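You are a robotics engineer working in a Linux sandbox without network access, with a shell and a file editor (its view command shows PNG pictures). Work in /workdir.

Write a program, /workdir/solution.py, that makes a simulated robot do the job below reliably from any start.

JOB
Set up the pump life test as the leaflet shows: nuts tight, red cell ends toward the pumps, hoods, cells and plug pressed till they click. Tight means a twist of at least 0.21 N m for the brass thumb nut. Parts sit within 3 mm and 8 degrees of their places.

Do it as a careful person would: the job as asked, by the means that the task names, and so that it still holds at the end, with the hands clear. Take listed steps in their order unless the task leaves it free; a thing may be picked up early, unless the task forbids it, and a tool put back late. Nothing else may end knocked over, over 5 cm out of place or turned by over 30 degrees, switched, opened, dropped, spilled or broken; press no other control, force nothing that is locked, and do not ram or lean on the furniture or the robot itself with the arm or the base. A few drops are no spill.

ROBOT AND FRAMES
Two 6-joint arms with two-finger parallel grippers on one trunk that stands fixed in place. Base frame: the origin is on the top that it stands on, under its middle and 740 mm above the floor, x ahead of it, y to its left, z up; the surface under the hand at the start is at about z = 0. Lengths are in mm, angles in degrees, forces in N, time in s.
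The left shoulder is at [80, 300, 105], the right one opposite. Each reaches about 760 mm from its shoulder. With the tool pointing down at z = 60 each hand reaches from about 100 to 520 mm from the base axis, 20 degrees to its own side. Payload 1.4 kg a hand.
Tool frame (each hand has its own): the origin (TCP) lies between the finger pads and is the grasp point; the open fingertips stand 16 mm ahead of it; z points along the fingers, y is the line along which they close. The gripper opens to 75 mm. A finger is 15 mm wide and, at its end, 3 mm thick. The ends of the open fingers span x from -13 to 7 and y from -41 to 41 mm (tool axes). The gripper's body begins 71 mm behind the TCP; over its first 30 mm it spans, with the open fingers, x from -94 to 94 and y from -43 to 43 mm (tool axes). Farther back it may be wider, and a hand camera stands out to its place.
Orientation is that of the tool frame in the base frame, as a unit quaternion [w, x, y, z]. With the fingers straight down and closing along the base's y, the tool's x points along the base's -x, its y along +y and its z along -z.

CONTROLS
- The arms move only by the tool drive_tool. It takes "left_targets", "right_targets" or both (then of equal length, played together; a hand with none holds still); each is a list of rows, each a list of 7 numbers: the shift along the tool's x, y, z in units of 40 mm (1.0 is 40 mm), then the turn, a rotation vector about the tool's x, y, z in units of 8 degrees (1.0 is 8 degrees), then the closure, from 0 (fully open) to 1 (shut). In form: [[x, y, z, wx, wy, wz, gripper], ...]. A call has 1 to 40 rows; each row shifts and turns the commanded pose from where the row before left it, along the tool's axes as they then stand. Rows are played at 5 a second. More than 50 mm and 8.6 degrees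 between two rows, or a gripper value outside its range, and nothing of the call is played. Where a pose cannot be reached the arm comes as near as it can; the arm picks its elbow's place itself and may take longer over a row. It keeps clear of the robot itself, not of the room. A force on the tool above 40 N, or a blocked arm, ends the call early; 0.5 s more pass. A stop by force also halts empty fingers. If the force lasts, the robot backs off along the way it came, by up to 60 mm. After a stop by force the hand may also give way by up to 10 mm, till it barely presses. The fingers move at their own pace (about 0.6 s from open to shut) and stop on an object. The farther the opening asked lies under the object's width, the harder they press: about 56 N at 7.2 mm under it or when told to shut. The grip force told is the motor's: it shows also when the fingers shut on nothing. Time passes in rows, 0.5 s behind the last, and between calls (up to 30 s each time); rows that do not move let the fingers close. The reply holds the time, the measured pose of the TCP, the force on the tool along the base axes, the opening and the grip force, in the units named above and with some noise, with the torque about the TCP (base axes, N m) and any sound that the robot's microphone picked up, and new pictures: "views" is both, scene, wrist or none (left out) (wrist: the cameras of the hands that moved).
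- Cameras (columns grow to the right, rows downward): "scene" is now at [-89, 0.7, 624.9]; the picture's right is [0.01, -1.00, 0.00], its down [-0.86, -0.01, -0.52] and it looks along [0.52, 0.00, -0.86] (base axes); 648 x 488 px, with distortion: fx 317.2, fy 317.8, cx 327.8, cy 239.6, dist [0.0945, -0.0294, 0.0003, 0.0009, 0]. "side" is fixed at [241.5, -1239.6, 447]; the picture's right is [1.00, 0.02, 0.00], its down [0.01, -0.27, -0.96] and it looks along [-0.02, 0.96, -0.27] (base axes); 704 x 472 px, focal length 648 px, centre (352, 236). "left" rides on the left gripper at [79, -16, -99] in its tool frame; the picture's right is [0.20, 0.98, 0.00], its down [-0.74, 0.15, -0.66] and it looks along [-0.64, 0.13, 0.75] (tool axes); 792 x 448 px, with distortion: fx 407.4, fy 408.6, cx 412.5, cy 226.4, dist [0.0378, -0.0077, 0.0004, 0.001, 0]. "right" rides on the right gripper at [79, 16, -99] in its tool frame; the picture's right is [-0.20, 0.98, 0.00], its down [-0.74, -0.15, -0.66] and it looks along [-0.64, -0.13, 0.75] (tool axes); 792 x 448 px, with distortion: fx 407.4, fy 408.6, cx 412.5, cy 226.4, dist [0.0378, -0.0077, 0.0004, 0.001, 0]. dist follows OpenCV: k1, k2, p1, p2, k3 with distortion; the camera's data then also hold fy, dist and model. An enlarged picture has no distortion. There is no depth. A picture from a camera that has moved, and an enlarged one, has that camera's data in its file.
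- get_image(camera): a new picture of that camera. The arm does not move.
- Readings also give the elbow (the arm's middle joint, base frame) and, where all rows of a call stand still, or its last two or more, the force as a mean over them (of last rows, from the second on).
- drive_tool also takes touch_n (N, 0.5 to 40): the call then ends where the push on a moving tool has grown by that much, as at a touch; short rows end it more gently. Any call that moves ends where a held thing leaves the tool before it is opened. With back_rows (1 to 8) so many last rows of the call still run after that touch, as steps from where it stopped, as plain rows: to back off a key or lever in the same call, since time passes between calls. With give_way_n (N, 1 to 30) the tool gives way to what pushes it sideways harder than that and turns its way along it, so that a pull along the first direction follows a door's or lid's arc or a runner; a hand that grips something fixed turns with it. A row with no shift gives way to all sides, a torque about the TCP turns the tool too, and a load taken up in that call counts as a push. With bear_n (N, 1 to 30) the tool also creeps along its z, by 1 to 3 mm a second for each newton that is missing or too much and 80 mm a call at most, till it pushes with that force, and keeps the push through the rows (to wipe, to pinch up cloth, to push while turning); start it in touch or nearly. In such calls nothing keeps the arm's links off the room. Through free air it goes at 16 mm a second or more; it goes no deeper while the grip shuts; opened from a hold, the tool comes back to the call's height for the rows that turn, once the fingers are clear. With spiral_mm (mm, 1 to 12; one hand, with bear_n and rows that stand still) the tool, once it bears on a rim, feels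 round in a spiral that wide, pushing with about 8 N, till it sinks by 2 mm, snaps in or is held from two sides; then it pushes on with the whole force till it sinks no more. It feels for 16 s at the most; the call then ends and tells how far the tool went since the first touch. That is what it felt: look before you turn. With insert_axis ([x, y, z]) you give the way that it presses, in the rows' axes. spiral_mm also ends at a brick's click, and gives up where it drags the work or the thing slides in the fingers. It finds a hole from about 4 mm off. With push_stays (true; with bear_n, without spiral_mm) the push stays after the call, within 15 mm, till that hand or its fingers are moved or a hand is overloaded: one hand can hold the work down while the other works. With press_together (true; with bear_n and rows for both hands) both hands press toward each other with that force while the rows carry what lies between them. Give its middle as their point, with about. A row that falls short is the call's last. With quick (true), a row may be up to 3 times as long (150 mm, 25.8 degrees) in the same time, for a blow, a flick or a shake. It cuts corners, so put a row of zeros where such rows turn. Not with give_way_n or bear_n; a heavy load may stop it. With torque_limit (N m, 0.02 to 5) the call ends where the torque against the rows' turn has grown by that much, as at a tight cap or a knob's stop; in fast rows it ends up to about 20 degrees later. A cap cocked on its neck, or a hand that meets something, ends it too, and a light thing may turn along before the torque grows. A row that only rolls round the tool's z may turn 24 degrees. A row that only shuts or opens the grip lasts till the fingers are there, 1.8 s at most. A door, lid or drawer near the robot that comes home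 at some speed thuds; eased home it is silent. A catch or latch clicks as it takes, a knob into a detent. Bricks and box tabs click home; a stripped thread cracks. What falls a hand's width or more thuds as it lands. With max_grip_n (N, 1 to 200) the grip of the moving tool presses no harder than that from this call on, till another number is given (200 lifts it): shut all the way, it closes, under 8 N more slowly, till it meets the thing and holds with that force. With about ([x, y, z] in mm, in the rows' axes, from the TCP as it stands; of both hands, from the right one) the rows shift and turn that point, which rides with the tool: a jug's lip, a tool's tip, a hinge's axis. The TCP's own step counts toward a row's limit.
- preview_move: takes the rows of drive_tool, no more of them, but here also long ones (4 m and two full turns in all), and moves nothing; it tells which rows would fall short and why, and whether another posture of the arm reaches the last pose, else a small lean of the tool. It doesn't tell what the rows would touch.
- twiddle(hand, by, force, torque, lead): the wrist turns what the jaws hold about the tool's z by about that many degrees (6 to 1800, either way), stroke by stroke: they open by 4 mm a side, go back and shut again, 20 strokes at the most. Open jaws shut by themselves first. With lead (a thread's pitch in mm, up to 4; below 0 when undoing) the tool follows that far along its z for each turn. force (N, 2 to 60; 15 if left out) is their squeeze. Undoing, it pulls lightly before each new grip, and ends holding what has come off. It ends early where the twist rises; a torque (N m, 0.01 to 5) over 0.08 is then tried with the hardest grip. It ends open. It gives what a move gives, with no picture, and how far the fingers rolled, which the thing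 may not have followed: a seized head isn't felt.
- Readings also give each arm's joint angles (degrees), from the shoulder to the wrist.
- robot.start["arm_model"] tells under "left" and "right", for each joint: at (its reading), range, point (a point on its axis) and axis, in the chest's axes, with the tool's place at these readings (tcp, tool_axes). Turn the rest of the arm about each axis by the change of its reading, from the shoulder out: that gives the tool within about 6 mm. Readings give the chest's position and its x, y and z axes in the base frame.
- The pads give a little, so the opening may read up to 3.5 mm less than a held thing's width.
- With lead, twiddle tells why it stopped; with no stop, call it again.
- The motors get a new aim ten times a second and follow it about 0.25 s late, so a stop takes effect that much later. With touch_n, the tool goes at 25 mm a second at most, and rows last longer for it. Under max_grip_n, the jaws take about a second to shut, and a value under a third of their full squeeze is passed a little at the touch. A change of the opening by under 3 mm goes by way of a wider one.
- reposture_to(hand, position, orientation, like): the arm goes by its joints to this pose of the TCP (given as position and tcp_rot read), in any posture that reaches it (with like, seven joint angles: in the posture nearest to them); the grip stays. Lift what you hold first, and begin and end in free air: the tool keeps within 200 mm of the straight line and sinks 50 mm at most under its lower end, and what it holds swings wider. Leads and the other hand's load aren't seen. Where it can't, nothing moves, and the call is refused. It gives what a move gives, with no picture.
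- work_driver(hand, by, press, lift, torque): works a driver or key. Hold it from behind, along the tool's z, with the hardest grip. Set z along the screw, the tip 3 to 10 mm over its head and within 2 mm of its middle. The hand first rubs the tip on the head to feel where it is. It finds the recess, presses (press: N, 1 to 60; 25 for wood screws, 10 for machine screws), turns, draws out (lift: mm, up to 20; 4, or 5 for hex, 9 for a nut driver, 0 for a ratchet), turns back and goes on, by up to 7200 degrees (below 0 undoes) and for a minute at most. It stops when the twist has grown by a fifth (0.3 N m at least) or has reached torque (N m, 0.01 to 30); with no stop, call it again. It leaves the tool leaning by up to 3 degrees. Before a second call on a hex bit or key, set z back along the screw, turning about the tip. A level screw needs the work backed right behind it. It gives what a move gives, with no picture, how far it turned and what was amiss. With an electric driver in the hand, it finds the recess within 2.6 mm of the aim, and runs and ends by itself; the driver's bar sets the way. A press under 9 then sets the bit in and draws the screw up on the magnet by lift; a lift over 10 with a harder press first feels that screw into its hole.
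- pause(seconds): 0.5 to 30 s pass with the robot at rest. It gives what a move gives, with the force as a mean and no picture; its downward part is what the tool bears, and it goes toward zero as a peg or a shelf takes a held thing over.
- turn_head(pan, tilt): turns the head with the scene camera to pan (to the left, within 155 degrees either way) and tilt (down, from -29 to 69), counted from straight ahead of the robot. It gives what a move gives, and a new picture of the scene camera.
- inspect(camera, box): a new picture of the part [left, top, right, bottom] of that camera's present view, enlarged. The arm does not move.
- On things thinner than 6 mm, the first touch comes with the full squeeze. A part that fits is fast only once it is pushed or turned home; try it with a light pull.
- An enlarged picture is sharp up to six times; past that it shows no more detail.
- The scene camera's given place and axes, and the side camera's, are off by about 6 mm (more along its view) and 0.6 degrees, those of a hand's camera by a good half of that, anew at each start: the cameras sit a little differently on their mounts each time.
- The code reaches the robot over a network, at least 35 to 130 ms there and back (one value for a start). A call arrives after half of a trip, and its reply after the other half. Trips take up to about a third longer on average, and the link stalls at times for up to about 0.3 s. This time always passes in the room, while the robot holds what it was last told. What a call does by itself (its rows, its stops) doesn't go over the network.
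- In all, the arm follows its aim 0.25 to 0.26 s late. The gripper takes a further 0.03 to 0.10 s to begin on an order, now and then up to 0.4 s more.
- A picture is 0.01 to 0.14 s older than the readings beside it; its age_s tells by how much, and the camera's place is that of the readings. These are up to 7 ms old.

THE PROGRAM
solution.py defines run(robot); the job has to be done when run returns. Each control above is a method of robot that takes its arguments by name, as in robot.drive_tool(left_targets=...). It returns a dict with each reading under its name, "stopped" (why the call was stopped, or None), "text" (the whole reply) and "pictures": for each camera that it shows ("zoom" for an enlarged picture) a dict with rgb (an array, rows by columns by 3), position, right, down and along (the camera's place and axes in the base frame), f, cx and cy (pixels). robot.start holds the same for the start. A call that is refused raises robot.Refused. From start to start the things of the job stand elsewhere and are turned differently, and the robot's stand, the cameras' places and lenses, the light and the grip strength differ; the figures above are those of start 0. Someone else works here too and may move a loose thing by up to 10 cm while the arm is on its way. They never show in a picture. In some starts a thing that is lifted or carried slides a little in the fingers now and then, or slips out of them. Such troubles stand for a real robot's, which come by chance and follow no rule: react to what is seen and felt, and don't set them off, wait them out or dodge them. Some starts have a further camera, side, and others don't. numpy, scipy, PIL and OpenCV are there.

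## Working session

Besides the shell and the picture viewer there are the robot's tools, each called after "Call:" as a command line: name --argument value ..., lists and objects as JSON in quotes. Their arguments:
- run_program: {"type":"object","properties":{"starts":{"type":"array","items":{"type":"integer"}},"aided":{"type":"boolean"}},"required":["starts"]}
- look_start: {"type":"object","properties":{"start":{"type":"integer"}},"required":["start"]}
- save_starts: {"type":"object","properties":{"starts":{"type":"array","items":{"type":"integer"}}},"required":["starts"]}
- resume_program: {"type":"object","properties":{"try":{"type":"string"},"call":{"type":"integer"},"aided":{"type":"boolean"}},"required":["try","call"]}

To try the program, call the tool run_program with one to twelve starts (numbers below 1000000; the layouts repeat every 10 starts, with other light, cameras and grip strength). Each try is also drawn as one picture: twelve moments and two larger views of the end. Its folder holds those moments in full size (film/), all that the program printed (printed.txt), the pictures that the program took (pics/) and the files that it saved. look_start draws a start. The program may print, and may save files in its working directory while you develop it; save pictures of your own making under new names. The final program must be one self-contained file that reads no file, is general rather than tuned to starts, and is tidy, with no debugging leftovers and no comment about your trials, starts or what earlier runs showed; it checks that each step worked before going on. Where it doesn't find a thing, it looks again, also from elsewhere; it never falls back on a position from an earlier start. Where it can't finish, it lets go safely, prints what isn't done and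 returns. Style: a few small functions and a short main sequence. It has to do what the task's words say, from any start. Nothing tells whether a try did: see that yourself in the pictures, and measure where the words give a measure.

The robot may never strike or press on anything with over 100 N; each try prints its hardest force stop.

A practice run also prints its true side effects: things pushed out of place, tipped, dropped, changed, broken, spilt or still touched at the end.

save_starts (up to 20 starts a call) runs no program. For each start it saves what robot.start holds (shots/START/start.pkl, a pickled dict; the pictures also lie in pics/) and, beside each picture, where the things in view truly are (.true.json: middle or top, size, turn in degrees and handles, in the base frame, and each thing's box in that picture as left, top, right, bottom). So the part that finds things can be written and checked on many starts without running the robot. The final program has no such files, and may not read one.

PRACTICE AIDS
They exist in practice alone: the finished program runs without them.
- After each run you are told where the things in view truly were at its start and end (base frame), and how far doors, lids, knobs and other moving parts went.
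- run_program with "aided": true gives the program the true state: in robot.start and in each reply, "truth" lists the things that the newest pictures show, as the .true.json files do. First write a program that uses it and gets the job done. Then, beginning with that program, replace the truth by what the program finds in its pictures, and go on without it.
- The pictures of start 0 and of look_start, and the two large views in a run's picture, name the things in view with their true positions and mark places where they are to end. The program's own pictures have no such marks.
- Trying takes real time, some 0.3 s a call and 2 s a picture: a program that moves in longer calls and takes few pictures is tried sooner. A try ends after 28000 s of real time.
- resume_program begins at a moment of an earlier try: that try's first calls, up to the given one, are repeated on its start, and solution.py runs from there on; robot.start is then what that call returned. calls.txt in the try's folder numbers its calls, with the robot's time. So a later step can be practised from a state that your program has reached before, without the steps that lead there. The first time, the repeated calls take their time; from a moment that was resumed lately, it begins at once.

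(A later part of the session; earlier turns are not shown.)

```bash
cd /workdir && cat src/e_arm.py
```

```text
# ---------------------------------------------------------------- arms

# Balls (x, y, z, radius) that cover one finger, from its inner face, and the rest of the hand.
FINGER_BALLS = np.array([(4.5, 1.4, 12.7, 1.7), (-3.2, 1.4, 12.7, 1.7), (4, 2.3, 4, 2.5), (-10, 2, 4, 2.3),
                         (3, 3.2, -6, 3.4), (-18, 2.5, -6, 3), (2, 5, -18, 5.5), (-13, 5, -18, 5.5),
                         (-28, 4, -19, 5), (1, 8, -32, 8.5), (-22, 8, -32, 8.5), (-45, 7, -35, 7),
                         *[(x, 12, -54, 13) for x in range(-82, 0, 20)]])
BODY_BALLS = np.array([*[(x, y, -80, 19) for x in (-6, -42, -76) for y in (-34, 0, 34)],
                       *[(-44, 0, z, 33) for z in (-115, -150, -185)]])
CAMERA_BALLS = np.array([(86, -17, -108, 19), (55, -13, -115, 10), (20, -8, -120, 10)])
WIGGLE = np.array([1.3, 1.7, -1.7, 1.3, -1.2, 1.2])  # swung to and fro, it frees the joints of friction


def distances(balls, solids, table=0):
    """For each ball the distance to the table or the nearest solid, 30 mm at the most."""
    result = np.minimum(balls[:, 2] - balls[:, 3] - table, 30)
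    for frame, pieces in solids:
        local = (balls[:, :3] - frame[:3, 3]) @ frame[:3, :3]
        for piece in pieces:
            near = np.flatnonzero(norm(local - piece.middle, axis=1) < piece.radius + balls[:, 3] + 30)
            if piece.faces is not None and len(near):
                apart = (local[near] @ piece.faces[:, :3].T + piece.faces[:, 3]).max(1) - balls[near, 3]
                result[near] = np.minimum(result[near], apart)
    return result


def effort(first, second):
    """How many rows the move between two postures takes at travelling speed."""
    change = change_to(tool_pose(second), tool_pose(first))
    return max(norm(change[:3]) / 36, norm(change[3:]) / 7.5, abs(second - first).max() / 14)


def paced(path):
    """Postures, one a row, that follow a path of postures and start and end gently."""
    fine = np.concatenate([np.linspace(a, b, 2 + int(2 * effort(a, b))) for a, b in zip(path, path[1:])])
    done = np.cumsum([0] + [effort(a, b) + 1e-6 for a, b in zip(fine, fine[1:])])
    steps = np.r_[0.5, np.ones(max(0, int(np.ceil(done[-1] - 1)))), 0.5]
    marks = np.cumsum(steps) / steps.sum() * done[-1]
    return list(np.stack([np.interp(marks, done, joint) for joint in fine.T], 1))


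class Arm:
    """One arm. Poses given to it and told by it are true ones, in the frame of the bench."""

    def __init__(self, robot, bench, name):
        self.robot, self.bench, self.name = robot, bench, name
        self.side = 1 if name == "left" else -1
        self.model = Calibration(self.side)
        self.balance = 1.0
        self.drift = np.eye(4)  # what the last look at the fixture adds to the model
        self.opening = 75.0
        self.load, self.hold = None, None  # the part in the fingers, and its pose in the tool frame
        self.joints, self.slack, self.clicks = np.zeros(6), np.zeros(6), 0
        self.read(robot.start)
        self.aim = self.joints

    @property
    def hand(self):
        return self.drift @ self.model.tool(self.joints + self.slack)

    def joints_for(self, hand):
        return self.model.joints(inv(self.drift) @ hand)

    def track(self, joints):
        self.slack = np.clip(self.slack - (joints - self.joints), -BACKLASH, BACKLASH)
        self.joints = joints

    def read(self, reply):
        w, *xyz = reply[f"{self.name}_tcp_rot"]
        tool = pose(reply[f"{self.name}_position"], Rotation.from_quat([*xyz, w]).as_matrix())
        self.track(joints_at(inv(self.model.stand) @ tool))
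        self.gap, self.squeeze = reply[f"{self.name}_finger_gap"], reply[f"{self.name}_finger_force"]
        self.force = np.array(reply[f"{self.name}_ft_force"])
        self.torque = np.array(reply[f"{self.name}_ft_torque"])
        self.clicks += "click" in reply["text"]
        note_reply(self, reply)  #DEV

    def play(self, postures, **options):
        """Drive the aim through these postures, one a row. Tells why it stopped early, if it did."""
        for first in range(0, len(postures), 40):
            rows = []
            for joints in postures[first:first + 40]:
                step = inv(tool_pose(self.aim)) @ tool_pose(joints)
                rows.append(np.r_[step[:3, 3] / 40, turn_vector(step[:3, :3]) / 8, 1 - self.opening / 75].tolist())
                self.aim = joints
            reply = self.robot.drive_tool(**{f"{self.name}_targets": rows}, **options)
            self.read(reply)
            stop = reply["stopped"] or next((key for key in reply if "out of reach" in key), None)
            if stop:
                self.aim = self.joints
                return stop
        return None

    def move(self, postures, **options):
        stop = self.play(postures, **options)
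        if self.load and self.gap < self.load.kind.width - 6:
            self.load = None
            raise Failed("a part slipped out of the fingers")
        if stop:
            raise Failed(f"the {self.name} arm was stopped: {stop}")

    def set_fingers(self, opening, force=200):
        self.opening = float(np.clip(opening, 0, 75))
        self.play([self.aim] * (1 if opening else 3), max_grip_n=force)

    def balls(self, joints, gap, bulk=None):
        """Balls that cover the hand in that posture, and the points of its load."""
        finger = FINGER_BALLS + [0, gap / 2, 0, 0]
        balls = np.r_[finger, finger * [1, -1, 1, 1], BODY_BALLS, CAMERA_BALLS * [1, self.side, 1, 1]]
        if bulk is not None:
            balls = np.r_[balls, np.c_[bulk, np.zeros(len(bulk))]]
        shoulder, elbow, motor, tool = skeleton(joints + self.model.bias(joints))
        balls = np.r_[np.c_[apply(tool, balls[:, :3]), balls[:, 3]], [[*motor, 45]]]
        share = np.clip((balls[:, :3] - shoulder) @ (elbow - shoulder) / 264 ** 2, 0, 1)[:, None]
        from_upper_arm = norm(balls[:, :3] - shoulder - share * (elbow - shoulder), axis=1) - balls[:, 3] - 45
        return np.c_[apply(self.model.foot, balls[:, :3]), balls[:, 3]], from_upper_arm

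    def room(self, postures, gap, solids, bulk=None, table=0):
        """The free distance round each ball of the hand: one row for each posture."""
        balls, own = zip(*(self.balls(joints, gap, bulk) for joints in postures))
        return np.minimum(distances(np.concatenate(balls), solids, table).reshape(len(own), -1), own)

    def strain(self, hands, rise, gap, solids):
        """How awkward it is to come down by rise mm to each of these poses: infinite if impossible."""
        heights = np.linspace(0, rise, 2 + int(rise / 16))
        costs, ways = np.full(len(hands), np.inf), {}
        for index, hand in enumerate(hands):
            way = [self.model.joints(raised(hand, height)) for height in heights]
            spare = min(map(leeway, way))
            if spare > 1.5:
                ways[index] = way
                stretch = norm(hand[:2, 3] - self.model.foot[:2, 3]) / 450
                costs[index] = 3 * np.exp(-spare / 5) + stretch ** 4 + norm(way[0][4:] / [40, 100]) ** 2
        if ways:
            room = self.room(sum(ways.values(), []), gap, solids, table=-4)
            room = room.reshape(len(ways), len(heights), -1).min(1)
            room[:, 2 * len(FINGER_BALLS):] -= 2
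            costs[list(ways)] += np.where(room.min(1) > 0.3, np.exp(-room / 3).sum(1), np.inf)
        return costs

    def leaning(self, hand):
        """The posture for a hand pose, with the fingers swung outward as far as reach demands."""
        outward = turn(UP * self.model.joints(hand)[0]) @ [0, -1, 0]
        postures = (self.model.joints(nudged(hand, np.r_[0, 0, 0, outward * lean])) for lean in range(0, 60, 2))
        return next((joints for joints in postures if leeway(joints) > 1), None)

    def routes(self, target):
        """Ways from the present posture to another: the direct one, then ever higher arches."""
        yield [self.aim, target]
        ends = [self.model.tool(joints) for joints in (self.aim, target)]
        for top in np.arange(min(end[2, 3] for end in ends) + 20, 330, 20):
            up, down = ([self.leaning(raised(end, rise)) for rise in np.arange(top - end[2, 3], 0, -20)[::-1]]
                        for end in ends)
            if all(joints is not None for joints in up + down):
                yield [self.aim, *up, *down[::-1], target]

    def travel(self, target):
        """Go to a posture by the lowest way that keeps hand and load clear of everything."""
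        bulk = apply(self.hold, self.load.kind.bulk) if self.load else None
        gap, solids = max(self.gap, self.opening), self.bench.solids()
        best, widest = None, -10.0
        for route in self.routes(target):
            rows = [self.aim, *paced(route)]
            fine = np.concatenate([np.linspace(a, b, 3, endpoint=False) for a, b in zip(rows, rows[1:])])
            room = self.room([*fine, target], gap, solids, bulk, table=10).min(1)
            index = np.arange(len(room))
            wanted = np.minimum(14, np.minimum(room[0] - 1 + index / 2, room[-1] - 1 + index[::-1] / 2))
            spare = (room - wanted).min()
            if spare > widest and (room >= np.minimum(wanted, 1)).all():
                best, widest = rows[1:], spare
            if spare >= 0:
                break
        if best is None:
            raise Failed(f"the {self.name} arm has no free way")
        note("travel", target, "rows", len(best), "spare", widest)  #DEV
        self.drift = np.eye(4)
        self.move(best)

    def line(self, goal, step):
        start = self.drift @ self.model.tool(self.aim)
        change = change_to(goal, start)
        count = int(max(norm(change[:3]) / step, norm(change[3:]) / 6)) + 1
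        postures = [self.joints_for(nudged(start, change * (k + 1) / count)) for k in range(count)]
        if min(map(leeway, postures)) < -1:
            raise Failed(f"the {self.name} arm cannot reach that far")
        return [np.clip(joints, *LIMITS.T) for joints in postures]

    def glide(self, goal, step=12):
        """Move along a straight line, by so many mm a row."""
        self.move(self.line(goal, step))

    def settle(self, goal, tolerance=1.2):
        """Move along a straight line and swing out at its end, till the hand reads as there."""
        for _ in range(4):
            postures = self.line(goal, 15)
            reach = np.minimum(abs(WIGGLE), abs(LIMITS.T - postures[-1]).min(0)) * np.sign(WIGGLE)
            self.move(postures + [postures[-1] + reach * (-1) ** k * k / 9 for k in range(9, -1, -1)])
            self.slack = np.zeros(6)
            miss = change_to(goal, self.hand)
            note("settle", goal[:3, 3], "miss", miss)  #DEV
            if norm(miss[:3] * [1, 1, 0.7]) < tolerance and norm(miss[3:]) < 1:
                break
            self.aim = self.joints

    def descend(self, goal):
        """Go straight down to a pose, and on by what the joints' friction holds back."""
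        self.glide(goal, 8)
        lag = 0
        for _ in range(3):
            above = self.hand[2, 3] - goal[2, 3]
            if above < 0.7 or lag > 6:
                break
            lag += min(above, 5)
            self.glide(raised(goal, -lag))
        note("descend", change_to(self.hand, goal), lag)  #DEV

    def push(self, hand, point, forces):
        """Bear down at a point of the tool, which stays at that pose, with these forces, one a row."""
        joints = self.joints_for(hand)
        postures = [np.clip(joints + lead_for(joints, point, -UP * force), *LIMITS.T) for force in forces]
        self.move(paced([self.aim, postures[0]]) + postures[1:])
        note("push", forces[-1], change_to(self.hand, hand), self.force, "clicks", self.clicks)  #DEV

    def look(self):
        """A picture of the hand's camera."""
        view = View(self.robot.get_image(camera=self.name)["pictures"][self.name], self.balance)
        self.track(self.model.reading(view))
        view.joints = self.joints + self.slack
        note_view(view, self)  #DEV
        return self.placed(view)

    def placed(self, view):
        hand = self.drift @ self.model.tool(view.joints)
        _, rims, roots = finger_pieces(self.gap)
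        view.pose, view.blockers = hand @ self.model.mount, [(hand, rims + roots)]
        return view

    def sight_fixture(self, view, widely=False):
        self.placed(view)
        rolls, depths, reach = ((-8, -4, 0, 4, 8), (-12, 0, 12), 80) if widely else ((0,), (0,), 25)
        guesses = [view.pose @ pose(UP * depth, turn(UP * roll)) @ inv(view.pose) @ self.bench.fixture
                   for roll in rolls for depth in depths]
        fits = [Fit(view, guess, FIXTURE, [20, 20, 20, 4, 4, 4], reach) for guess in guesses]
        return max((fit for fit in fits if fit.support > 0.58 and fit.count > 250),
                   key=lambda fit: fit.support, default=None)

    def check_drift(self, view):
        """Correct the hand's pose by what the picture shows of the fixture."""
        load = [(self.hand @ self.hold, self.load.kind.pieces)] if self.load else []
        fit = Fit(view, self.bench.fixture, self.bench.assembly, [1.5, 1.5, 1, 0.2, 0.2, 0.3], 8, load)
        before = self.hand  #DEV
        if fit.support > 0.45 and fit.count > 80:
            self.drift = self.bench.fixture @ inv(fit.pose) @ self.drift
            self.placed(view)
        note("drift", fit.support, fit.count, change_to(self.hand, before))  #DEV

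    def check_hold(self, view):
        """See how the load sits in the fingers: as it did, or slid along their faces."""
        kind, hand = self.load.kind, self.hand
        fits = []
        for deviations, reach in (([0.7, 0.5, 0.3, 0.2, 0.5, 0.3], 5), ([4, 0.5, 4, 0.3, 6, 0.5], 30)):
            axes = np.kron(np.eye(2), hand[:3, :3]) * deviations
            fits.append(Fit(view, hand @ self.hold, kind.pieces, axes @ axes.T, reach))
        steady, slid = fits
        fit = slid if slid.support > steady.support + 0.1 else steady
        note("hold", kind.name, *[(round(float(f.support), 2), int(f.count), change_to(inv(hand) @ f.pose, self.hold)) for f in fits])  #DEV
        if fit.support > 0.4:
            self.hold = inv(hand) @ fit.pose

    def vantage(self, point, yaw, lean, height):
        """The posture in which the camera faces a point, with the fingers at that height."""
        axes = attitude(yaw, lean)
        eye, sight = axes @ self.model.mount[:3, 3], axes @ [-0.47, 0.1 * self.side, 0.88]
        return self.leaning(pose(point - sight * (point[2] - height - eye[2]) / sight[2] - eye, axes))

    def calibrate(self):
        """Look at the fixture from several postures and work out the arm's errors."""
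        views, fits = [], []
        for y, yaw, lean, height in ((70, 10, 0, 130), (90, 75, 20, 135), (60, 95, 0, 135), (0, 50, 25, 130),
                                     (-40, 35, 5, 130), (-30, -10, 15, 110), (40, -30, 10, 110), (50, 20, 25, 70)):
            self.travel(self.vantage(apply(self.bench.fixture, [0, y * self.side, 12]),
                                     -yaw * self.side, lean, height))
            self.play([self.aim])
            views.append(self.look())
            fit = (fits and self.sight_fixture(views[-1])) or self.sight_fixture(views[-1], widely=True)
            if fit:
                fits.append(fit)
                self.model.solve(self.bench.fixture, fits)
        fits = [fit for fit in map(self.sight_fixture, views) if fit]
        if len(fits) < 4:
            raise Failed(f"the {self.name} hand's camera does not find the fixture")
        self.balance = colour_balance(fits)
        blend = copy.copy(views[0])
        blend.rgb, blend.pose, blend.blockers = np.mean([view.rgb for view in views], 0), self.model.mount, []
        tips, _, roots = finger_pieces(self.gap)
        fingers = max((Fit(blend, pose(blend.pose[:3, 2] * depth), tips + roots, [6, 6, 6, 0.3, 0.3, 0.3], 45)
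                       for depth in (-6, 0, 6)), key=lambda fit: fit.support)
        self.model.solve(self.bench.fixture, fits, fingers if fingers.support > 0.6 else None)
        note("calibrated", self.name, np.array([f.support for f in fits]), fingers.support, fingers.pose[:3, 3], self.model.errors, self.balance)  #DEV

    def park(self):
        """Swing out to the side, out of the other arm's way and of the head camera's view."""
        posture = np.array([95.0 * self.side, -20, 15, -8, 0, 0])
        if abs(self.aim - posture).max() > 2:
            self.travel(posture)
```

```bash
cd /workdir && cat src/f_bench.py src/g_plan.py src/h_job.py src/dev_log.py tools/build.py
```

```text
# ---------------------------------------------------------------- the bench

def blobs(view, mask, height, least, most):
    """The patches of a mask with an area in that range, as level poses with x along their length."""
    mask = cv2.morphologyEx(mask.astype(np.uint8) * view.valid, cv2.MORPH_OPEN, np.ones((2, 2), np.uint8))
    _, labels, stats, middles = cv2.connectedComponentsWithStats(mask)
    depths = apply(inv(view.pose), view.at_height(middles, height))[:, 2]
    areas = stats[:, cv2.CC_STAT_AREA] * (depths / view.f) ** 2
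    for label in np.flatnonzero((depths > 0) & (least < areas) & (areas < most)):
        points = view.at_height(np.argwhere(labels == label)[:, ::-1], height)
        length = np.linalg.eigh(np.cov(points[:, :2].T))[1][:, 1]
        yield pose(points.mean(0), turn(UP * bearing(length)))


def fit_part(view, kind, guess, doubt, blockers=(), depth=0.05):
    """Fit an upright part that is within doubt mm of a guess, and within depth mm of its height."""
    reach = doubt * view.f / norm(view.pose[:3, 3] - guess[:3, 3])
    return Fit(view, guess, kind.pieces, [doubt, doubt, depth, 0.05, 0.05, 0.05 if kind.round else 5], reach, blockers)


def sightings(view, kind):
    """Fits of the parts of a kind that rest in view."""
    height, least, most = kind.patch
    guesses = []
    for mask in kind.masks(*cv2.split(view.rgb)):
        for blob in blobs(view, mask, kind.rests[0] + height, least, most):
            if all(norm(blob[:2, 3] - guess[:2, 3]) > 4 for guess in guesses):
                guesses += [spun(level(blob, kind.rests[0]), yaw) for yaw in ((0, 180) if kind is CELL else [0])]
    fits = [fit_part(view, kind, guess, 14) for guess in guesses]
    return [fit for fit in fits if fit.support > 0.67]


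def colour_balance(fits):
    """Gains that make the fixture's plate a medium grey."""
    spots = box((-50, -30, -10, 70), (-100, -50, 0, 50, 100), [12])
    seen = []
    for fit in fits:
        points = apply(fit.pose, spots)
        pixels = fit.view.project(points)
        free = fit.view.shows(pixels)
        for frame, pieces in [(fit.pose, FIXTURE), *fit.view.blockers]:
            free &= ~hidden(fit.view.pose[:3, 3], points, frame, pieces)
        seen += list(fit.view.colours(pixels[None])[0][free])
    return 120 / np.median(seen, 0)


class Bench:
    """What stands where on the table, and the head camera that watches it."""

    def __init__(self, robot):
        self.robot = robot
        self.overview = View(robot.start["pictures"]["scene"])
        self.balance, self.correction = 1.0, np.eye(4)
        self.fixture = None
        self.assembly = list(FIXTURE)  # with the parts that are seated on it
        self.parts = []  # the loose ones
        self.open_seats = {kind: list(kind.seats) for kind in KINDS}

    def solids(self, without=None):
        return [(pose(), ROBOT), (self.fixture, [LEAFLET, *self.assembly]),
                *[(part.pose, part.kind.pieces) for part in self.parts if part is not without]]

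    def fill_seat(self, kind):
        seat = self.open_seats[kind].pop(0)
        self.assembly += [Piece(apply(seat, piece.points), piece.cue, piece.faces is not None) for piece in kind.pieces]

    def look(self, middle, radius):
        """An enlarged picture of the head camera round a point."""
        pixels = self.overview.project(apply(inv(self.correction), lathe([(radius, 0)]) + middle))
        low, high = np.maximum(pixels.min(0), 0), np.minimum(pixels.max(0), self.overview.size)
        reply = self.robot.inspect(camera="scene", box=[int(v) for v in (*low, *high)])
        view = View(reply["pictures"]["zoom"], self.balance)
        view.pose = self.correction @ view.stated
        note_view(view, self)  #DEV
        return view

    def fit_fixture(self, view):
        """The best match of the fixture to any four red terminals in a row."""
        reds = np.array([blob[:3, 3] for blob in blobs(view, PLUG.masks(*cv2.split(view.rgb))[0], 26, 120, 700)])
        fits = []
        for left, right in itertools.permutations(reds, 2):
            four = np.linspace(left, right, 4)
            if (left[1] > right[1] and abs(norm(left - right) - 150) < 12
                    and norm(four[:, None] - reds, axis=2).min(1).max() < 6):
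                guess = pose(four.mean(0), turn(UP * (bearing(left - right) - 90))) @ pose([5, 0, -26])
                fits.append(Fit(view, guess, FIXTURE, [15, 15, 15, 1.5, 1.5, 2], 15))
        return max((fit for fit in fits if fit.support > 0.45), key=lambda fit: fit.support, default=None)

    def find_fixture(self):
        """Find the fixture, and by it the error in the head camera's place."""
        for middle in ([300, 0, 0], [300, 150, 0], [300, -150, 0]):
            rough = self.fit_fixture(self.look(middle, 270))
            fit = rough and self.fit_fixture(self.look(rough.pose[:3, 3], 170))
            if fit:
                self.fixture = level(fit.pose)
                self.correction = self.fixture @ inv(fit.pose)
                self.balance = colour_balance([fit])
                note("fixture", fit.support, change_to(fit.pose, np.eye(4)), self.balance)  #DEV
                return
        raise Failed("the fixture was not found")

    def survey(self):
        """Find the loose parts anew."""
        self.parts = []
        self.enter([self.look(middle, 260) for middle in ([290, 200, 0], [290, -200, 0], [400, 0, 0])])

    def enter(self, views):
        """Add the loose parts in these pictures that are not yet known."""
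        for kind in KINDS:
            fits = [fit for view in views if self.open_seats[kind] for fit in sightings(view, kind)]
            for fit in sorted(fits, key=lambda fit: -fit.count * fit.support):
                middle = np.r_[fit.pose[:2, 3], 0, 0] + [[0, 0, 6, 0], [0, 0, fit.pose[2, 3] + 3, 0]]
                if distances(middle, self.solids(), -50).min() > 4:
                    self.parts.append(Part(kind, level(fit.pose, kind.rests[0])))
        note("parts", [(p.kind.name, *p.pose[:2, 3].round().astype(int).tolist()) for p in self.parts])  #DEV

    def refind(self, view, part, doubt):
        """Correct a part's pose by a close picture of it."""
        kind, others = part.kind, self.solids(part)[1:]
        rough = fit_part(view, kind, part.pose, doubt, others, depth=doubt / 3)
        height = min(kind.rests, key=lambda rest: abs(rest - rough.pose[2, 3]))
        guess = level(pose(view.at_height(view.project(rough.pose[:3, 3]), height), rough.pose[:3, :3]), height)
        fit = fit_part(view, kind, guess, 3, others)
        note("refind", kind.name, fit.support, fit.count, "moved", change_to(fit.pose, part.pose), "z", rough.pose[2, 3])  #DEV
        if fit.support < 0.55 or fit.count < 15:
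            raise Failed(f"the {kind.name} is no longer where it was")
        part.pose = level(fit.pose, height)


# ---------------------------------------------------------------- planning

HOVER = 8  # the gap left under the fingers or the load before they go down


@dataclass
class Move:
    """An arm takes a part with a grasp and brings it to a goal."""
    cost: float
    arm: Arm = None
    part: Part = None
    grasp: np.ndarray = None
    goal: np.ndarray = None


def cheapest(moves):
    return min(moves, key=lambda move: move.cost, default=Move(np.inf))


def headroom(kind):
    """How far above its grasp the open hand is clear of a part."""
    return kind.height - kind.tips + HOVER


def best_move(arm, part, start, goal, leans, depth):
    """The easiest way for an arm to bring a part from start to goal in one grasp."""
    kind, solids = part.kind, arm.bench.solids(part)
    yaws = np.arange(-180, 180, 15 if kind.round else 180)
    best = Move(np.inf)
    for rank, lean in enumerate(leans):
        if best.cost < 1 + rank / 2:
            break
        grasps = [kind.grasp(yaw, lean) for yaw in yaws]
        taking = arm.strain([start @ grasp for grasp in grasps], headroom(kind), kind.width + 8, solids)
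        if np.isinf(taking.min()):
            continue
        leaving = arm.strain([goal @ grasp for grasp in grasps], depth + HOVER, kind.width + 5, solids)
        first, second = [np.argmin(taking + leaving)] * 2 if kind is CELL else (taking.argmin(), leaving.argmin())
        best = cheapest([best, Move(taking[first] + leaving[second] + rank / 2, arm, part, grasps[first],
                                    spun(goal, yaws[second] - yaws[first]))])
    return best


def free_spots(bench, part):
    """Poses on the table, the roomiest first, where a part can be put down to be gripped anew."""
    grid = box(range(120, 330, 15), range(-300, 301, 15), [8])
    room = distances(np.c_[grid, np.full(len(grid), 35)], bench.solids(part), -100)
    spots = []
    for index in np.argsort(norm(grid - [220, 0, 0], axis=1) / 30 - room):
        if room[index] > 0 and all(norm(grid[index] - spot) > 90 for spot in spots):
            spots.append(grid[index])
    return [pose([x, y, min(part.kind.rests)], turn(UP * yaw))
            for x, y, _ in spots[:6] for yaw in range(0, 360, 360 if part.kind.round else 30)]


def next_move(arms, bench, kind):
    """The easiest move to the kind's next seat, else to a spot from which it can get there.

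    Tells the move, and whether it ends at the seat.
    """
    def to_seat(part, start):
        leans = kind.leans[:1] if kind is NUT else kind.leans
        return cheapest(best_move(arm, part, start, seat, leans, kind.depth) for arm in arms)

    def by_way_of(part, spot):
        onward = to_seat(part, spot).cost
        move = cheapest(best_move(arm, part, part.pose, spot, kind.leans, 10) for arm in arms if onward < np.inf)
        move.cost += onward
        return move

    seat = bench.fixture @ bench.open_seats[kind][0]
    parts = [part for part in bench.parts if part.kind is kind]
    if not parts:
        raise Failed(f"no loose {kind.name} was found")
    move = cheapest(to_seat(part, part.pose) for part in parts)
    if move.arm:
        return move, True
    move = cheapest(by_way_of(part, spot) for part in parts for spot in free_spots(bench, part))
    if move.arm:
        return move, False
    raise Failed(f"no {kind.name} can be gripped")


# ---------------------------------------------------------------- handling

def best_opening(arm, part, hand):
    """The opening that keeps the fingers farthest from a part and from its neighbours."""
    gaps = part.kind.width + np.arange(7, 28, 3)
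    return min(gaps, key=lambda gap: arm.strain([hand], 0, gap, arm.bench.solids())[0])


def pick(move):
    """Look where the part is now, grip it and lift it."""
    arm, part, kind, bench = move.arm, move.part, move.part.kind, move.arm.bench
    arm.opening = 75
    over = raised(part.pose @ move.grasp, headroom(kind))
    arm.travel(arm.model.joints(over))
    for doubt in (12, 4, 4):
        arm.settle(over)
        bench.refind(arm.look(), part, doubt)
        over = raised(part.pose @ move.grasp, headroom(kind))
        if norm(over[:2, 3] - arm.hand[:2, 3]) < 1.5:
            break
    arm.set_fingers(best_opening(arm, part, part.pose @ move.grasp))
    arm.descend(part.pose @ move.grasp)
    hold = inv(arm.hand) @ part.pose
    hold[1, 3] = 0
    arm.set_fingers(0, 40)
    note("gripped", kind.name, arm.gap, arm.squeeze, change_to(arm.hand @ hold, part.pose))  #DEV
    if abs(arm.gap - kind.width) > 4.5:
        raise Failed(f"the fingers missed the {kind.name}")
    bench.parts.remove(part)
    arm.load, arm.hold = part, hold
    arm.glide(raised(arm.hand, 18))


def line_up(arm, goal):
    """Bring the load to a pose, as the hand's camera sees both."""
    arm.travel(arm.model.joints(goal @ inv(arm.hold)))
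    for _ in range(4):
        arm.settle(goal @ inv(arm.hold))
        view = arm.look()
        arm.check_drift(view)
        arm.check_hold(view)
        miss = change_to(goal, arm.hand @ arm.hold)
        note("line up", miss)  #DEV
        if norm(miss[:2]) < 1 and norm(miss[3:]) < 1:
            return


def let_go(arm):
    """Open the fingers without pulling at the load, and rise clear of it."""
    kind, hand = arm.load.kind, arm.hand
    arm.load = None
    arm.move(paced([arm.aim, arm.joints]))
    arm.set_fingers(kind.width + 8)
    arm.glide(raised(hand, headroom(kind)), 8)


def lower(arm, goal):
    """Set the load down on its goal with a light push. Tells how high it stays above it."""
    hand = goal @ inv(arm.hold)
    arm.glide(hand, 4)
    arm.push(hand, arm.hold[:3, 3], [1, 2, 3, 4, 4])
    return arm.hand[2, 3] - hand[2, 3]


def press(arm, goal):
    """Press the load home till it clicks."""
    hand, heard = goal @ inv(arm.hold), arm.clicks
    for force in (8, 12, 16, 20, 24, 28):
        arm.push(hand, arm.hold[:3, 3], [force - 2, force, force])
        if arm.clicks > heard:
            break
    arm.push(hand, arm.hold[:3, 3], [4, 4])


def screw(arm, goal):
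    """Run the nut down its stud and tighten it."""
    for _ in range(8):
        reply = arm.robot.twiddle(hand=arm.name, by=1080, force=20, torque=0.35, lead=1.25)
        arm.read(reply)
        arm.aim = arm.joints
        note("twiddle", reply["text"][:600], change_to(arm.hand @ arm.hold, goal))  #DEV
        arm.look()  #DEV
        if reply["stopped"]:
            break


def seat(move):
    arm, kind = move.arm, move.part.kind
    line_up(arm, raised(move.goal, kind.depth + HOVER))
    above = lower(arm, raised(move.goal, kind.depth - 1) if kind is NUT else move.goal)
    note("LOWERED", kind.name, above)  #DEV
    arm.look()  #DEV
    if kind.clicks:
        press(arm, move.goal)
    if kind is NUT:
        screw(arm, move.goal)
    let_go(arm)
    arm.set_fingers(75)  #DEV
    view = arm.look()
    arm.check_drift(view)
    fit = fit_part(view, kind, move.goal, 1, arm.bench.solids()[1:], depth=5)
    note("SEATED", kind.name, fit.support, change_to(fit.pose, move.goal))  #DEV
    arm.bench.fill_seat(kind)


def put_down(move):
    arm = move.arm
    line_up(arm, raised(move.goal, 10 + HOVER))
    lower(arm, move.goal)
    let_go(arm)
    move.part.pose = move.goal
    arm.bench.parts.append(move.part)


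def do_move(arms, bench, kind):
    move, direct = next_move(arms, bench, kind)
    note("MOVE", kind.name, move.arm.name, direct, move.cost, move.part.pose[:3, 3], move.goal[:3, 3])  #DEV
    for arm in arms:
        if arm is not move.arm:
            arm.park()
    pick(move)
    (seat if direct else put_down)(move)


def run(robot):
    bench = Bench(robot)
    bench.find_fixture()
    arms = [Arm(robot, bench, name) for name in ("left", "right")]
    for arm in arms:
        arm.move(paced([arm.aim] + [arm.leaning(raised(arm.hand, height)) for height in (15, 30, 50, 70)]))
        arm.park()
    bench.survey()
    for arm in arms:
        arm.calibrate()
        arm.park()
    for kind in KINDS:
        failures = 0
        while bench.open_seats[kind]:
            try:
                do_move(arms, bench, kind)
            except Failed as trouble:
                note("FAILED", trouble, traceback.format_exc()[-700:])  #DEV
                failures += 1
                if failures > 2 or any(arm.load for arm in arms):
                    return
                for arm in arms:
                    arm.park()
                bench.survey()
import pickle, time, traceback
np.set_printoptions(precision=2, suppress=True, linewidth=250)
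_LOG = open('log.txt', 'w'); _VIEWS = open('views.pkl', 'wb'); _S = dict(calls=0, t=0, t0=time.time())
def note(*a):
    print('[%d %.0fs %.0fr]' % (_S['calls'], _S['t'], time.time() - _S['t0']), *[round(float(x), 2) if isinstance(x, (float, np.floating)) else x for x in a], file=_LOG, flush=True)
def note_reply(arm, r):
    _S['t'] = r.get('time_s', 0)
    extra = {k: v for k, v in r.items() if not k.startswith(('left_', 'right_', 'chest', 'head', 'time_s', 'text', 'pictures', 'arm_model', 'truth')) and 'joints allow' not in k and v is not None}
    if 'click' in r['text'] or 'thud' in r['text']: note('   TEXT', [l for l in r['text'].splitlines() if 'click' in l or 'thud' in l])
    if extra: note('   REPLY', extra, 'F', arm.force, 'M', arm.torque, 'gap', arm.gap)
    elif norm(arm.force) > 12: note('   force', arm.force)
_PENDING = []
def flush_views():
    for n, v, e in _PENDING: pickle.dump(dict(call=n, pose=v.pose, stated=v.stated, **e), _VIEWS)
    _VIEWS.flush(); _PENDING.clear()
def note_view(view, o):
    flush_views(); b = getattr(o, 'bench', o); view.call = _S['calls']
    _PENDING.append((_S['calls'], view, dict(balance=o.balance, name=getattr(o, 'name', 'zoom'), gap=getattr(o, 'gap', None), mount=o.model.mount if hasattr(o, 'model') else None, fixture=getattr(b, 'fixture', None), seats={k.name: len(v) for k, v in b.open_seats.items()},
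        hold=getattr(o, 'hold', None), load=o.load.kind.name if getattr(o, 'load', None) else None, parts=[(p.kind.name, p.pose) for p in getattr(b, 'parts', [])])))
class _Counting:
    def __init__(s, r): s._r = r; s.start = r.start; s.Refused = r.Refused
    def __getattr__(s, n):
        f = getattr(s._r, n)
        def g(**k):
            _S['calls'] += 1
            return f(**k)
        return g
_run = run
def run(robot):
    try: _run(_Counting(robot))
    finally: flush_views(); note('END')
#!/usr/bin/env python3
import sys, glob
# build.py [final] [extra.py ...]
args=sys.argv[1:]; final='final' in args
s=''.join(open(f).read() for f in sorted(glob.glob('/workdir/src/[a-z]_*.py')))
if final: s=''.join(l for l in s.splitlines(True) if '#DEV' not in l).rstrip()+'\n'
else: s+=''.join(open(a).read() for a in args)+open('/workdir/src/dev_log.py').read()
compile(s,'solution.py','exec'); open('/workdir/solution.py','w').write(s); print(len(s.splitlines()),'lines')
```

```bash
cd /workdir && cat exp/fric.py exp/fric2.py exp/off.py exp/plan0.py exp/self0.py; ls runs; cat runs/009_start100/log.txt | cut -c1-220 | head -90
```

```text
def run(robot):
    bench=Bench(robot); out={}; rng=np.random.default_rng(1)
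    for name in ('left','right'):
        a=Arm(robot,bench,name); q0=a.aim.copy(); log=[]
        base=a.model.joints(pose([330,200*a.side,150] if name=='left' else [250,-250,110],attitude(-30*a.side,22)))
        def go(tag,qs):
            a.move(list(qs)); log.append((tag,_S['t'],a.aim.copy(),a.joints.copy(),a.force,a.torque))
        go('go',paced([a.aim,a.leaning(raised(a.hand,50)),base]))
        S=np.array([1,-1,-1,-1,1,1.])
        for s in (1,0):
            go('big',np.linspace(a.aim,base+3*s*S,5)[1:])
            for n in (1,5,15): go('hold',[a.aim]*n)
            a.set_fingers(0 if s else 75,40); go('fing',[a.aim])
        for s in [1]*10+[-1]*10: go('stair',[a.aim+0.3*s*S])
        for k in range(14): go('rand',[base+1.5*S+rng.uniform(-1.5,1.5,6)])
        for k in range(8): go('slow',np.linspace(a.aim,base+1.5*S+rng.uniform(-2,2,6),6)[1:])
        for k in range(2): go('wig',[base+WIGGLE*(-1)**(j+k)*j/9 for j in range(9,-1,-1)])
        out[name]=log
    pickle.dump(out,open('fric.pkl','wb'))
def run(robot):
    bench=Bench(robot); out={}; rng=np.random.default_rng(1)
    a=Arm(robot,bench,'right'); log=[]
    base=a.model.joints(pose([430,-260,95],attitude(0,26)))
    a.move(paced([a.aim,base]))
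    alt=lambda v:[x*(-1)**k for k,x in enumerate(v)]+[0]
    shapes=dict(A=alt(np.arange(9,0,-1)/9),B=alt(np.linspace(.7,.2,6)),C=alt(np.linspace(.7,.2,13)),D=alt(np.linspace(.5,.15,8)),E=list(np.repeat(alt(np.linspace(.6,.15,6)),2)))
    for n,sh in shapes.items():
        E=[]
        for k in range(10):
            q=base+rng.uniform(-.3,.3,6); a.move([q+WIGGLE*x for x in sh]); E.append(a.joints-q)
        note(n,np.mean(E,0),np.std(E,0))
    for s in (1,-1):
        E=[]
        for k in range(8):
            q=base+rng.uniform(-.3,.3,6); W=s*np.array([1,-1,1,-1,1,1]); a.move([q+W*x for x in (1,2,2,1.3,.65,0)]); E.append(a.joints-q)
        note('side',np.mean(E,0),np.std(E,0))
    # probe self collision
    a.move(paced([a.aim,np.array([0,-10,10,-20,0,0.])]))
    res=[]
    for k in range(70):
        while True:
            r=np.random.default_rng().uniform([55,10,-125,-35],[190,70,125,35])
            q=joints_at(pose([r[0],0,r[1]],attitude(r[2],r[3])))
            if leeway(q)>1: break
        step=inv(tool_pose(a.aim))@tool_pose(q)
        t=robot.preview_move(right_targets=[np.r_[step[:3,3]/40,turn_vector(step[:3,:3])/8,0].tolist()])['text']
        res.append((r,q,t))
    pickle.dump(res,open('probe.pkl','wb'))
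import glob
for f in sorted(glob.glob('/workdir/src/[a-z]_*.py')): exec(compile(open(f).read(),f,'exec'))
exec(open('/workdir/exp/dev.py').read())
def note(*a): pass
def note_view(*a): pass
def note_reply(*a): pass
def pieces(P): return [Piece(*p[1:]) for p in P]
def records(run):
    out=[]; f=open(run+'/views.pkl','rb')
    while True:
        try: out.append(pickle.load(f))
        except EOFError: break
    for name in ('zoom','left','right'):
        files=[p for p in sorted(glob.glob(f'{run}/pics/*_{name}.png'),key=lambda p:int(p.split('/')[-1].split('_')[0])) if '/000_' not in p]
        rs=[r for r in out if r['name']==name]
        files=files[-len(rs):] if rs else []
        for r,p in zip(rs,files): r['file']=p; r['n']=int(p.split('/')[-1].split('_')[0])
    return out
def view_of(r):
    v=View(load(r['file']),r['balance']); v.pose=r['pose']; v.rec=r
    if r['mount'] is not None:
        v.hand=r['pose']@inv(r['mount']); _,rims,roots=finger_pieces(r['gap']); v.blockers=[(v.hand,rims+roots)]
    return v
def truth(s):
    return json.load(open(f'/workdir/shots/{s%10}/pics/000_scene.true.json'))['things']
exec(open('/workdir/exp/off.py').read())
import time
class Rb: start=pickle.load(open('shots/0/start.pkl','rb'))
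for s in sys.argv[1:]:
    rs=records(f'runs/008_start{s}')[2:5]; b=Bench(Rb); b.fixture=rs[0]['fixture']; b.enter([view_of(r) for r in rs])
    if s=='101': b.parts.append(Part(SOCKET,pose([137,330,0])))
    if s=='104' and sum(p.kind is NUT for p in b.parts)<2: b.parts.append(Part(NUT,pose([132,-300,0])))
    arms=[Arm(Rb,b,n) for n in ('left','right')]; print('==',s,len(b.parts)); line=''
    for k in KINDS:
        line+='\n '+k.name
        while b.open_seats[k]:
            t=time.time()
            try: m,fin=next_move(arms,b,k)
            except Failed as e: line+=' FAIL '+str(e); b.fill_seat(k); continue
            y=lambda T:int(round(bearing((T@m.grasp)[:3,1])-90+180)%360-180)
            line+=' [%s%s %s L%d y%d>%d c%.1f%s]'%(m.arm.name[0],'' if fin else ' via%s'%m.goal[:2,3].astype(int),m.part.pose[:2,3].astype(int),round(np.degrees(np.arcsin(-m.grasp[2,0]))),y(m.part.pose),y(m.goal),m.cost,' %.0fs'%(time.time()-t) if time.time()-t>2 else '')
            if fin: b.parts.remove(m.part); b.fill_seat(k)
            else: m.part.pose=m.goal
    print(line[1:])
exec(open('/workdir/exp/off.py').read())
import re
R=sum([pickle.load(open(f,'rb')) for f in glob.glob('runs/011_*/probe.pkl')],[])
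ok=np.array(['every row' in t for r,q,t in R]); X=np.array([r for r,q,t in R])
im=np.full((620,1500,3),255,np.uint8)
for (r,z,yaw,L),o in zip(X,ok):
    p=int(np.digitize(L,[-12,12])); c=(int(p*500+250+yaw*1.8),int(600-(r-50)*4))
    cv2.putText(im,'%d/%d'%(L,z),(c[0]-15,c[1]),0,.38,(0,140,0) if o else (0,0,255),1)
for r in range(60,200,20): cv2.putText(im,str(r),(0,600-(r-50)*4),0,.4,(0,0,0),1); cv2.line(im,(25,600-(r-50)*4),(1500,600-(r-50)*4),(220,220,220),1)
for p in range(3): cv2.line(im,(p*500+250,0),(p*500+250,620),(200,200,200),1);cv2.line(im,(p*500,0),(p*500,620),(0,0,0),1)
cv2.imwrite('tmp/m1.png',im)
from scipy.optimize import minimize, differential_evolution
S=[skeleton(q) for r,q,t in R]; SH=np.array([s[0] for s in S]); EL=np.array([s[1] for s in S]); T=np.array([s[3] for s in S])
def seg(P,A,B):
    d=(B-A)[:,None]; t=np.clip(((P-A[:,None])*d).sum(-1)/(d*d).sum(-1),0,1); return norm(P-A[:,None]-t[...,None]*d,axis=-1)
def W(b): return np.einsum('nij,kj->nki',T[:,:3,:3],b[:,:3])+T[:,None,:3,3]
f=FINGER_BALLS+[0,37.5,0,0]
G=dict(finger=np.r_[f,f*[1,-1,1,1]],body=BODY_BALLS[:9],motor=BODY_BALLS[9:],cam=CAMERA_BALLS*[1,-1,1,1])
Z=np.zeros_like(SH)
D=np.array([(seg(W(b),A,B)-b[:,3]).min(1) for b in G.values() for A,B in ((SH,EL),(Z,Z+[0,0,60]))]).T
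print(D[ok].min(0))
m=(D-D[ok].min(0)).min(1); print('refused but passed',(m[~ok]>=0).sum(), np.c_[X,m][(~ok)&(m>=0)].round(0))
def marg(p):
    b=np.array([[p[0],p[1],p[2],0],[p[0],-p[1],p[2],0]]); b=np.linspace(b[0],b[1],9)
    d1=seg(W(b),SH,EL).min(1)-p[3]
    d2=seg(W(np.array([[p[4],p[5],p[6],0]])),SH,EL).min(1)-p[7]
    return np.minimum(np.minimum(d1,d2),D[:,:2].min(1)-p[8])
r=differential_evolution(lambda p:np.logaddexp(0,-marg(p)*np.where(ok,1,-1)/2).sum(),[(-70,-10),(0,110),(-120,-50),(30,130),(50,110),(0,40),(-130,-80),(40,120),(0,80)],seed=1,maxiter=120,popsize=10)
m=marg(r.x); print(r.x,r.fun,'errors',((m>0)!=ok).sum(),np.c_[X,m,ok][(m>0)!=ok].round(0))
001_start0
003_start0
004_start0
004_start16
004_start8
005_start0
006_start0
007_start0
007_start1
007_start16
007_start23
007_start4
007_start8
008_start100
008_start101
008_start102
008_start103
008_start104
008_start105
008_start106
008_start107
008_start108
008_start109
008_start112
008_start117
009_start100
009_start102
010_start100
010_start102
011_start100
011_start102
011_start105
[2 0s 3r] fixture 0.79 [318.55  -5.92  -2.01   0.63  -0.14  -0.61] [0.8  0.76 0.73]
[3 2s 5r] travel [ 95. -20.  15.  -8.   0.   0.] rows 15 spare 16.0
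[5 7s 10r] travel [-95. -20.  15.  -8.   0.   0.] rows 15 spare 16.0
[9 10s 19r] parts [('socket', 177, 269), ('socket', 304, 185), ('socket', 311, 298), ('socket', 161, 137), ('pump', 401, 213), ('pump', 461, 213), ('pump', 462, 273), ('pump', 402, 273), ('bar', 479, -6), ('nut', 299, -3
[9 10s 19r] travel [-42.88  19.33  -9.89 -10.05  -0.    32.88] rows 19 spare 16.0
[12 18s 29r] travel [-25.7  -11.2   21.92 -23.87 -15.23 -41.42] rows 10 spare 16.0
[15 23s 35r] travel [-45.91  16.52  -6.57  -9.92  -0.35 -42.92] rows 5 spare 4.97
[18 26s 39r] travel [-53.91 -11.58  24.67 -38.41   1.5    9.75] rows 8 spare 14.0
[21 30s 44r] travel [-55.78  31.38 -27.71  -8.64   1.36  26.86] rows 5 spare 16.0
[24 32s 48r] travel [-60.55  28.19 -18.93 -14.63  13.74  76.1 ] rows 8 spare 16.0
[27 36s 53r] travel [-50.79  20.31  -7.6  -14.56   9.49  86.81] rows 4 spare 16.0
[30 39s 58r] travel [-51.09   1.99  25.43 -49.6   12.43  34.98] rows 8 spare 11.74
[33 42s 64r] calibrated left [0.9  0.82 0.94 0.82 0.85 0.8  0.81 0.85] 1.0 [0.16 0.   0.74] [12.46 -1.89 -1.98  0.03 -0.59 -0.05  5.49  2.5  -2.26  0.36 -0.33  0.01 -0.53  0.07 -0.34  0.29 -0.02 -5.57  0.    0.07 -0.   -
[33 42s 64r] travel [ 95. -20.  15.  -8.   0.   0.] rows 22 spare 9.57
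[34 49s 70r] travel [ 41.63  17.22  -7.06 -10.76  -0.   -31.63] rows 19 spare 16.0
[37 54s 80r] travel [ 23.73 -12.89  22.48 -21.35  16.1   51.26] rows 11 spare 16.0
[40 60s 87r] travel [42.91 15.09 -5.41 -8.37  0.39 53.81] rows 5 spare 3.68
[43 63s 91r] travel [ 50.56 -14.82  27.16 -36.34   0.52   0.95] rows 8 spare 8.48
[46 66s 96r] travel [ 54.48  28.3  -23.16  -8.84  -1.15 -17.71] rows 5 spare 16.0
[49 69s 99r] travel [ 60.4   25.53 -15.12 -14.76 -13.62 -68.06] rows 8 spare 16.0
[52 72s 103r] travel [ 50.68  18.65  -5.24 -14.09  -9.43 -78.79] rows 4 spare 16.0
[55 75s 106r] travel [ 49.81  -0.94  28.65 -48.95 -11.5  -26.  ] rows 8 spare 11.87
[58 78s 111r] calibrated right [0.94 0.84 0.92 0.82 0.85 0.8  0.83 0.84] 0.99 [-0.11  0.16  0.54] [ 0.87  0.68 -1.61 -0.17 -0.82 -0.06 -5.2   0.14  3.66  0.11  0.06 -0.08 -0.6   0.35 -0.53 -1.09  0.21 -1.17 -0.    0.03 -
[58 78s 111r] travel [-95. -20.  15.  -8.   0.   0.] rows 21 spare 4.21
[59 84s 117r] MOVE socket left True 1.7 [310.9  297.89   0.  ] [357.75 -81.35  12.  ]
[59 84s 117r] travel [  0.79 -16.59  46.33 -51.89  -0.87   3.44] rows 14 spare 6.26
[61 90s 123r] settle [306.6  298.04  49.1 ] miss [ 2.4  -0.03  1.53 -0.   -0.34  0.09]
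[62 93s 125r] settle [306.6  298.04  49.1 ] miss [-0.76 -0.09 -0.46  0.01 -0.01 -0.02]
[63 93s 126r] refind socket 0.66 86.51 moved [-0.04  0.57  0.    0.   -0.   -0.  ] z -2.0
[67 97s 130r] descend [ 3.56 -0.24 -0.17 -0.   -0.5  -0.09] 5.73
[68 99s 132r] gripped socket 33.0 36.8 [-0.23 -0.2  -1.61 -0.07  0.11 -0.01]
[69 100s 133r] travel [-50.44  37.86 -19.9  -36.38 -14.68 -31.77] rows 18 spare 1.0
[71 108s 142r] settle [357.75 -80.61  51.23] miss [-0.96 -2.06  0.21 -0.28 -0.1  -0.04]
[72 110s 146r] settle [357.75 -80.61  51.23] miss [ 0.18  0.72 -1.05  0.04  0.08 -0.  ]
[73 110s 148r] drift 0.73 279.77 [-0.29 -0.3  -0.17  0.14 -0.04 -0.25]
[73 110s 148r] hold socket (0.46, 51, array([-1.01, -0.02, -0.48,  0.01, -0.7 , -0.01])) (0.68, 77, array([-1.1 ,  0.01, -0.86,  0.02, -2.62, -0.03]))
[73 110s 148r] line up [ 0.27  1.71 -2.04  2.5   0.07  0.22]
[74 113s 152r] settle [357.72 -81.02  50.05] miss [ 0.1   0.94  0.31 -0.03  0.19  0.08]
[75 113s 153r] drift 0.73 282.86 [ 0.27 -0.03  0.27  0.06  0.03 -0.01]
[75 113s 153r] hold socket (0.69, 78, array([ 0.02,  0.04, -0.02,  0.  ,  0.07, -0.01])) (0.7, 79, array([ 0.08,  0.02, -0.08,  0.01,  0.12, -0.02]))
[75 113s 153r] line up [-0.13  0.72  0.33 -0.1   0.2   0.08]
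[77 117s 157r] push 4 [-0.54  0.09  0.09  0.29 -0.02 -0.08] [-0.2  1.1  2.3] clicks 0
[77 117s 157r] LOWERED socket 0.09
[83 121s 163r] drift 0.66 257.76 [ 0.37  0.32  0.74  0.17 -0.11 -0.11]
[83 121s 163r] SEATED socket 0.49 [ 0.18 -0.22  0.3   0.   -0.    0.  ]
[83 121s 164r] MOVE socket left True 1.18 [304.   185.36   0.  ] [358.28 -31.35  12.  ]
[83 121s 164r] travel [-25.09 -12.1   43.   -53.17  -0.48   5.08] rows 13 spare 1.0
[85 128s 169r] settle [300.14 187.26  49.1 ] miss [-0.53  1.73  0.1   0.37  0.21 -0.09]
[86 130s 171r] settle [300.14 187.26  49.1 ] miss [ 1.58 -0.26  0.75 -0.16 -0.36  0.33]
[87 133s 173r] settle [300.14 187.26  49.1 ] miss [ 0.84 -0.27 -0.24 -0.02 -0.05 -0.13]
[88 133s 174r] refind socket 0.69 89.0 moved [-0.2   0.22  0.   -0.   -0.   -0.  ] z 0.05
[91 136s 177r] descend [ 2.34 -0.94  0.5  -0.27 -0.75  0.21] 5
[92 138s 180r] gripped socket 32.8 33.5 [ 0.13  0.22 -1.4  -0.   -0.   -0.  ]
[93 140s 181r] travel [-47.57  26.    -0.92 -48.1   -5.08  -5.62] rows 13 spare 1.0
[95 146s 192r] settle [357.37 -29.82  51.9 ] miss [-1.54 -0.68 -2.79 -0.11  0.45 -0.24]
[96 148s 196r] settle [357.37 -29.82  51.9 ] miss [ 1.21 -0.21  0.55  0.01 -0.23 -0.01]
[97 151s 199r] settle [357.37 -29.82  51.9 ] miss [-1.48  0.62  0.85  0.    0.04  0.1 ]
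[98 154s 204r] settle [357.37 -29.82  51.9 ] miss [ 0.31 -1.    0.32 -0.14 -0.03 -0.06]
[99 154s 205r] drift 0.81 434.7 [-0.34 -0.2   0.61  0.08 -0.27 -0.06]
[99 154s 205r] hold socket (0.56, 62, array([-1.15,  0.17, -0.33,  0.01, -0.88, -0.01])) (0.68, 75, array([-1.33,  0.08, -0.61, -0.01, -2.55,  0.01]))
[99 154s 205r] line up [-0.09 -0.07 -1.26  2.05  1.59  0.08]
[100 157s 209r] settle [357.36 -29.95  50.91] miss [ 0.96 -1.98 -0.03 -0.04 -0.18 -0.18]
[101 160s 213r] settle [357.36 -29.95  50.91] miss [-0.42  0.94 -0.1  -0.07  0.14  0.19]
[102 160s 214r] drift 0.81 419.89 [ 0.23  0.3   0.1   0.01 -0.05  0.04]
[102 160s 214r] hold socket (0.64, 72, array([ 0.01,  0.02,  0.  , -0.01,  0.05,  0.02])) (0.63, 71, array([ 0.02,  0.03, -0.  , -0.03,  0.08,  0.04]))
[102 160s 214r] line up [-0.84  0.65  0.3  -0.06  0.27  0.18]
[103 163s 218r] settle [357.34 -29.95  50.92] miss [-0.08  1.33  0.83 -0.09  0.03  0.18]
[104 166s 222r] settle [357.34 -29.95  50.92] miss [-0.98  0.14  1.01  0.08  0.06  0.08]
[105 169s 225r] settle [357.34 -29.95  50.92] miss [-0.55  0.14 -1.19 -0.1  -0.12 -0.16]
[106 169s 226r] drift 0.8 414.51 [-0.55 -0.11 -0.18  0.04 -0.05 -0.03]
[106 169s 226r] hold socket (0.67, 75, array([ 0.01,  0.05, -0.  , -0.02,  0.03,  0.02])) (0.67, 75, array([ 0.02,  0.05, -0.01, -0.03,  0.04,  0.04]))
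[106 169s 226r] line up [-0.26  0.22 -0.77 -0.08  0.08 -0.01]
[108 172s 231r] push 4 [-0.24  0.71  0.62  0.22  0.    0.05] [-1.5  1.6  2.9] clicks 0
[108 172s 231r] LOWERED socket 0.62
[114 176s 236r] drift 0.71 416.42 [ 0.37 -0.08 -0.05 -0.04  0.05 -0.  ]
[114 176s 236r] SEATED socket 0.6 [-0.64  0.28 -0.33 -0.   -0.    0.  ]
[114 176s 236r] MOVE socket left True 1.06 [160.69 137.43   0.  ] [358.82  18.65  12.  ]
[114 176s 236r] travel [-64.21 -29.75  53.38 -43.03  10.87  35.35] rows 9 spare 1.02
[116 182s 241r] settle [157.1  139.79  49.1 ] miss [ 1.24  0.57 -0.08 -0.08  0.07 -0.02]
[117 185s 243r] settle [157.1  139.79  49.1 ] miss [ 0.05 -0.03  0.53  0.16  0.11  0.02]
[118 185s 244r] refind socket 0.09 10.05 moved [24.5   3.45  0.   -0.   -0.    0.  ] z 3.48
[118 185s 244r] FAILED the socket is no longer where it was Traceback (most recent call last):
  File "solution.py", line 1176, in run
    do_move(arms, bench, kind)
    ~~~~~~~^^^^^^^^^^^^^^^^^^^
  File "solution.py", line 1157, in do_move
    pick(move)
    ~~~~^^^^^^
  File "solution.py", line 1053, in pick
    bench.refind(arm.look(), part, doubt)
```

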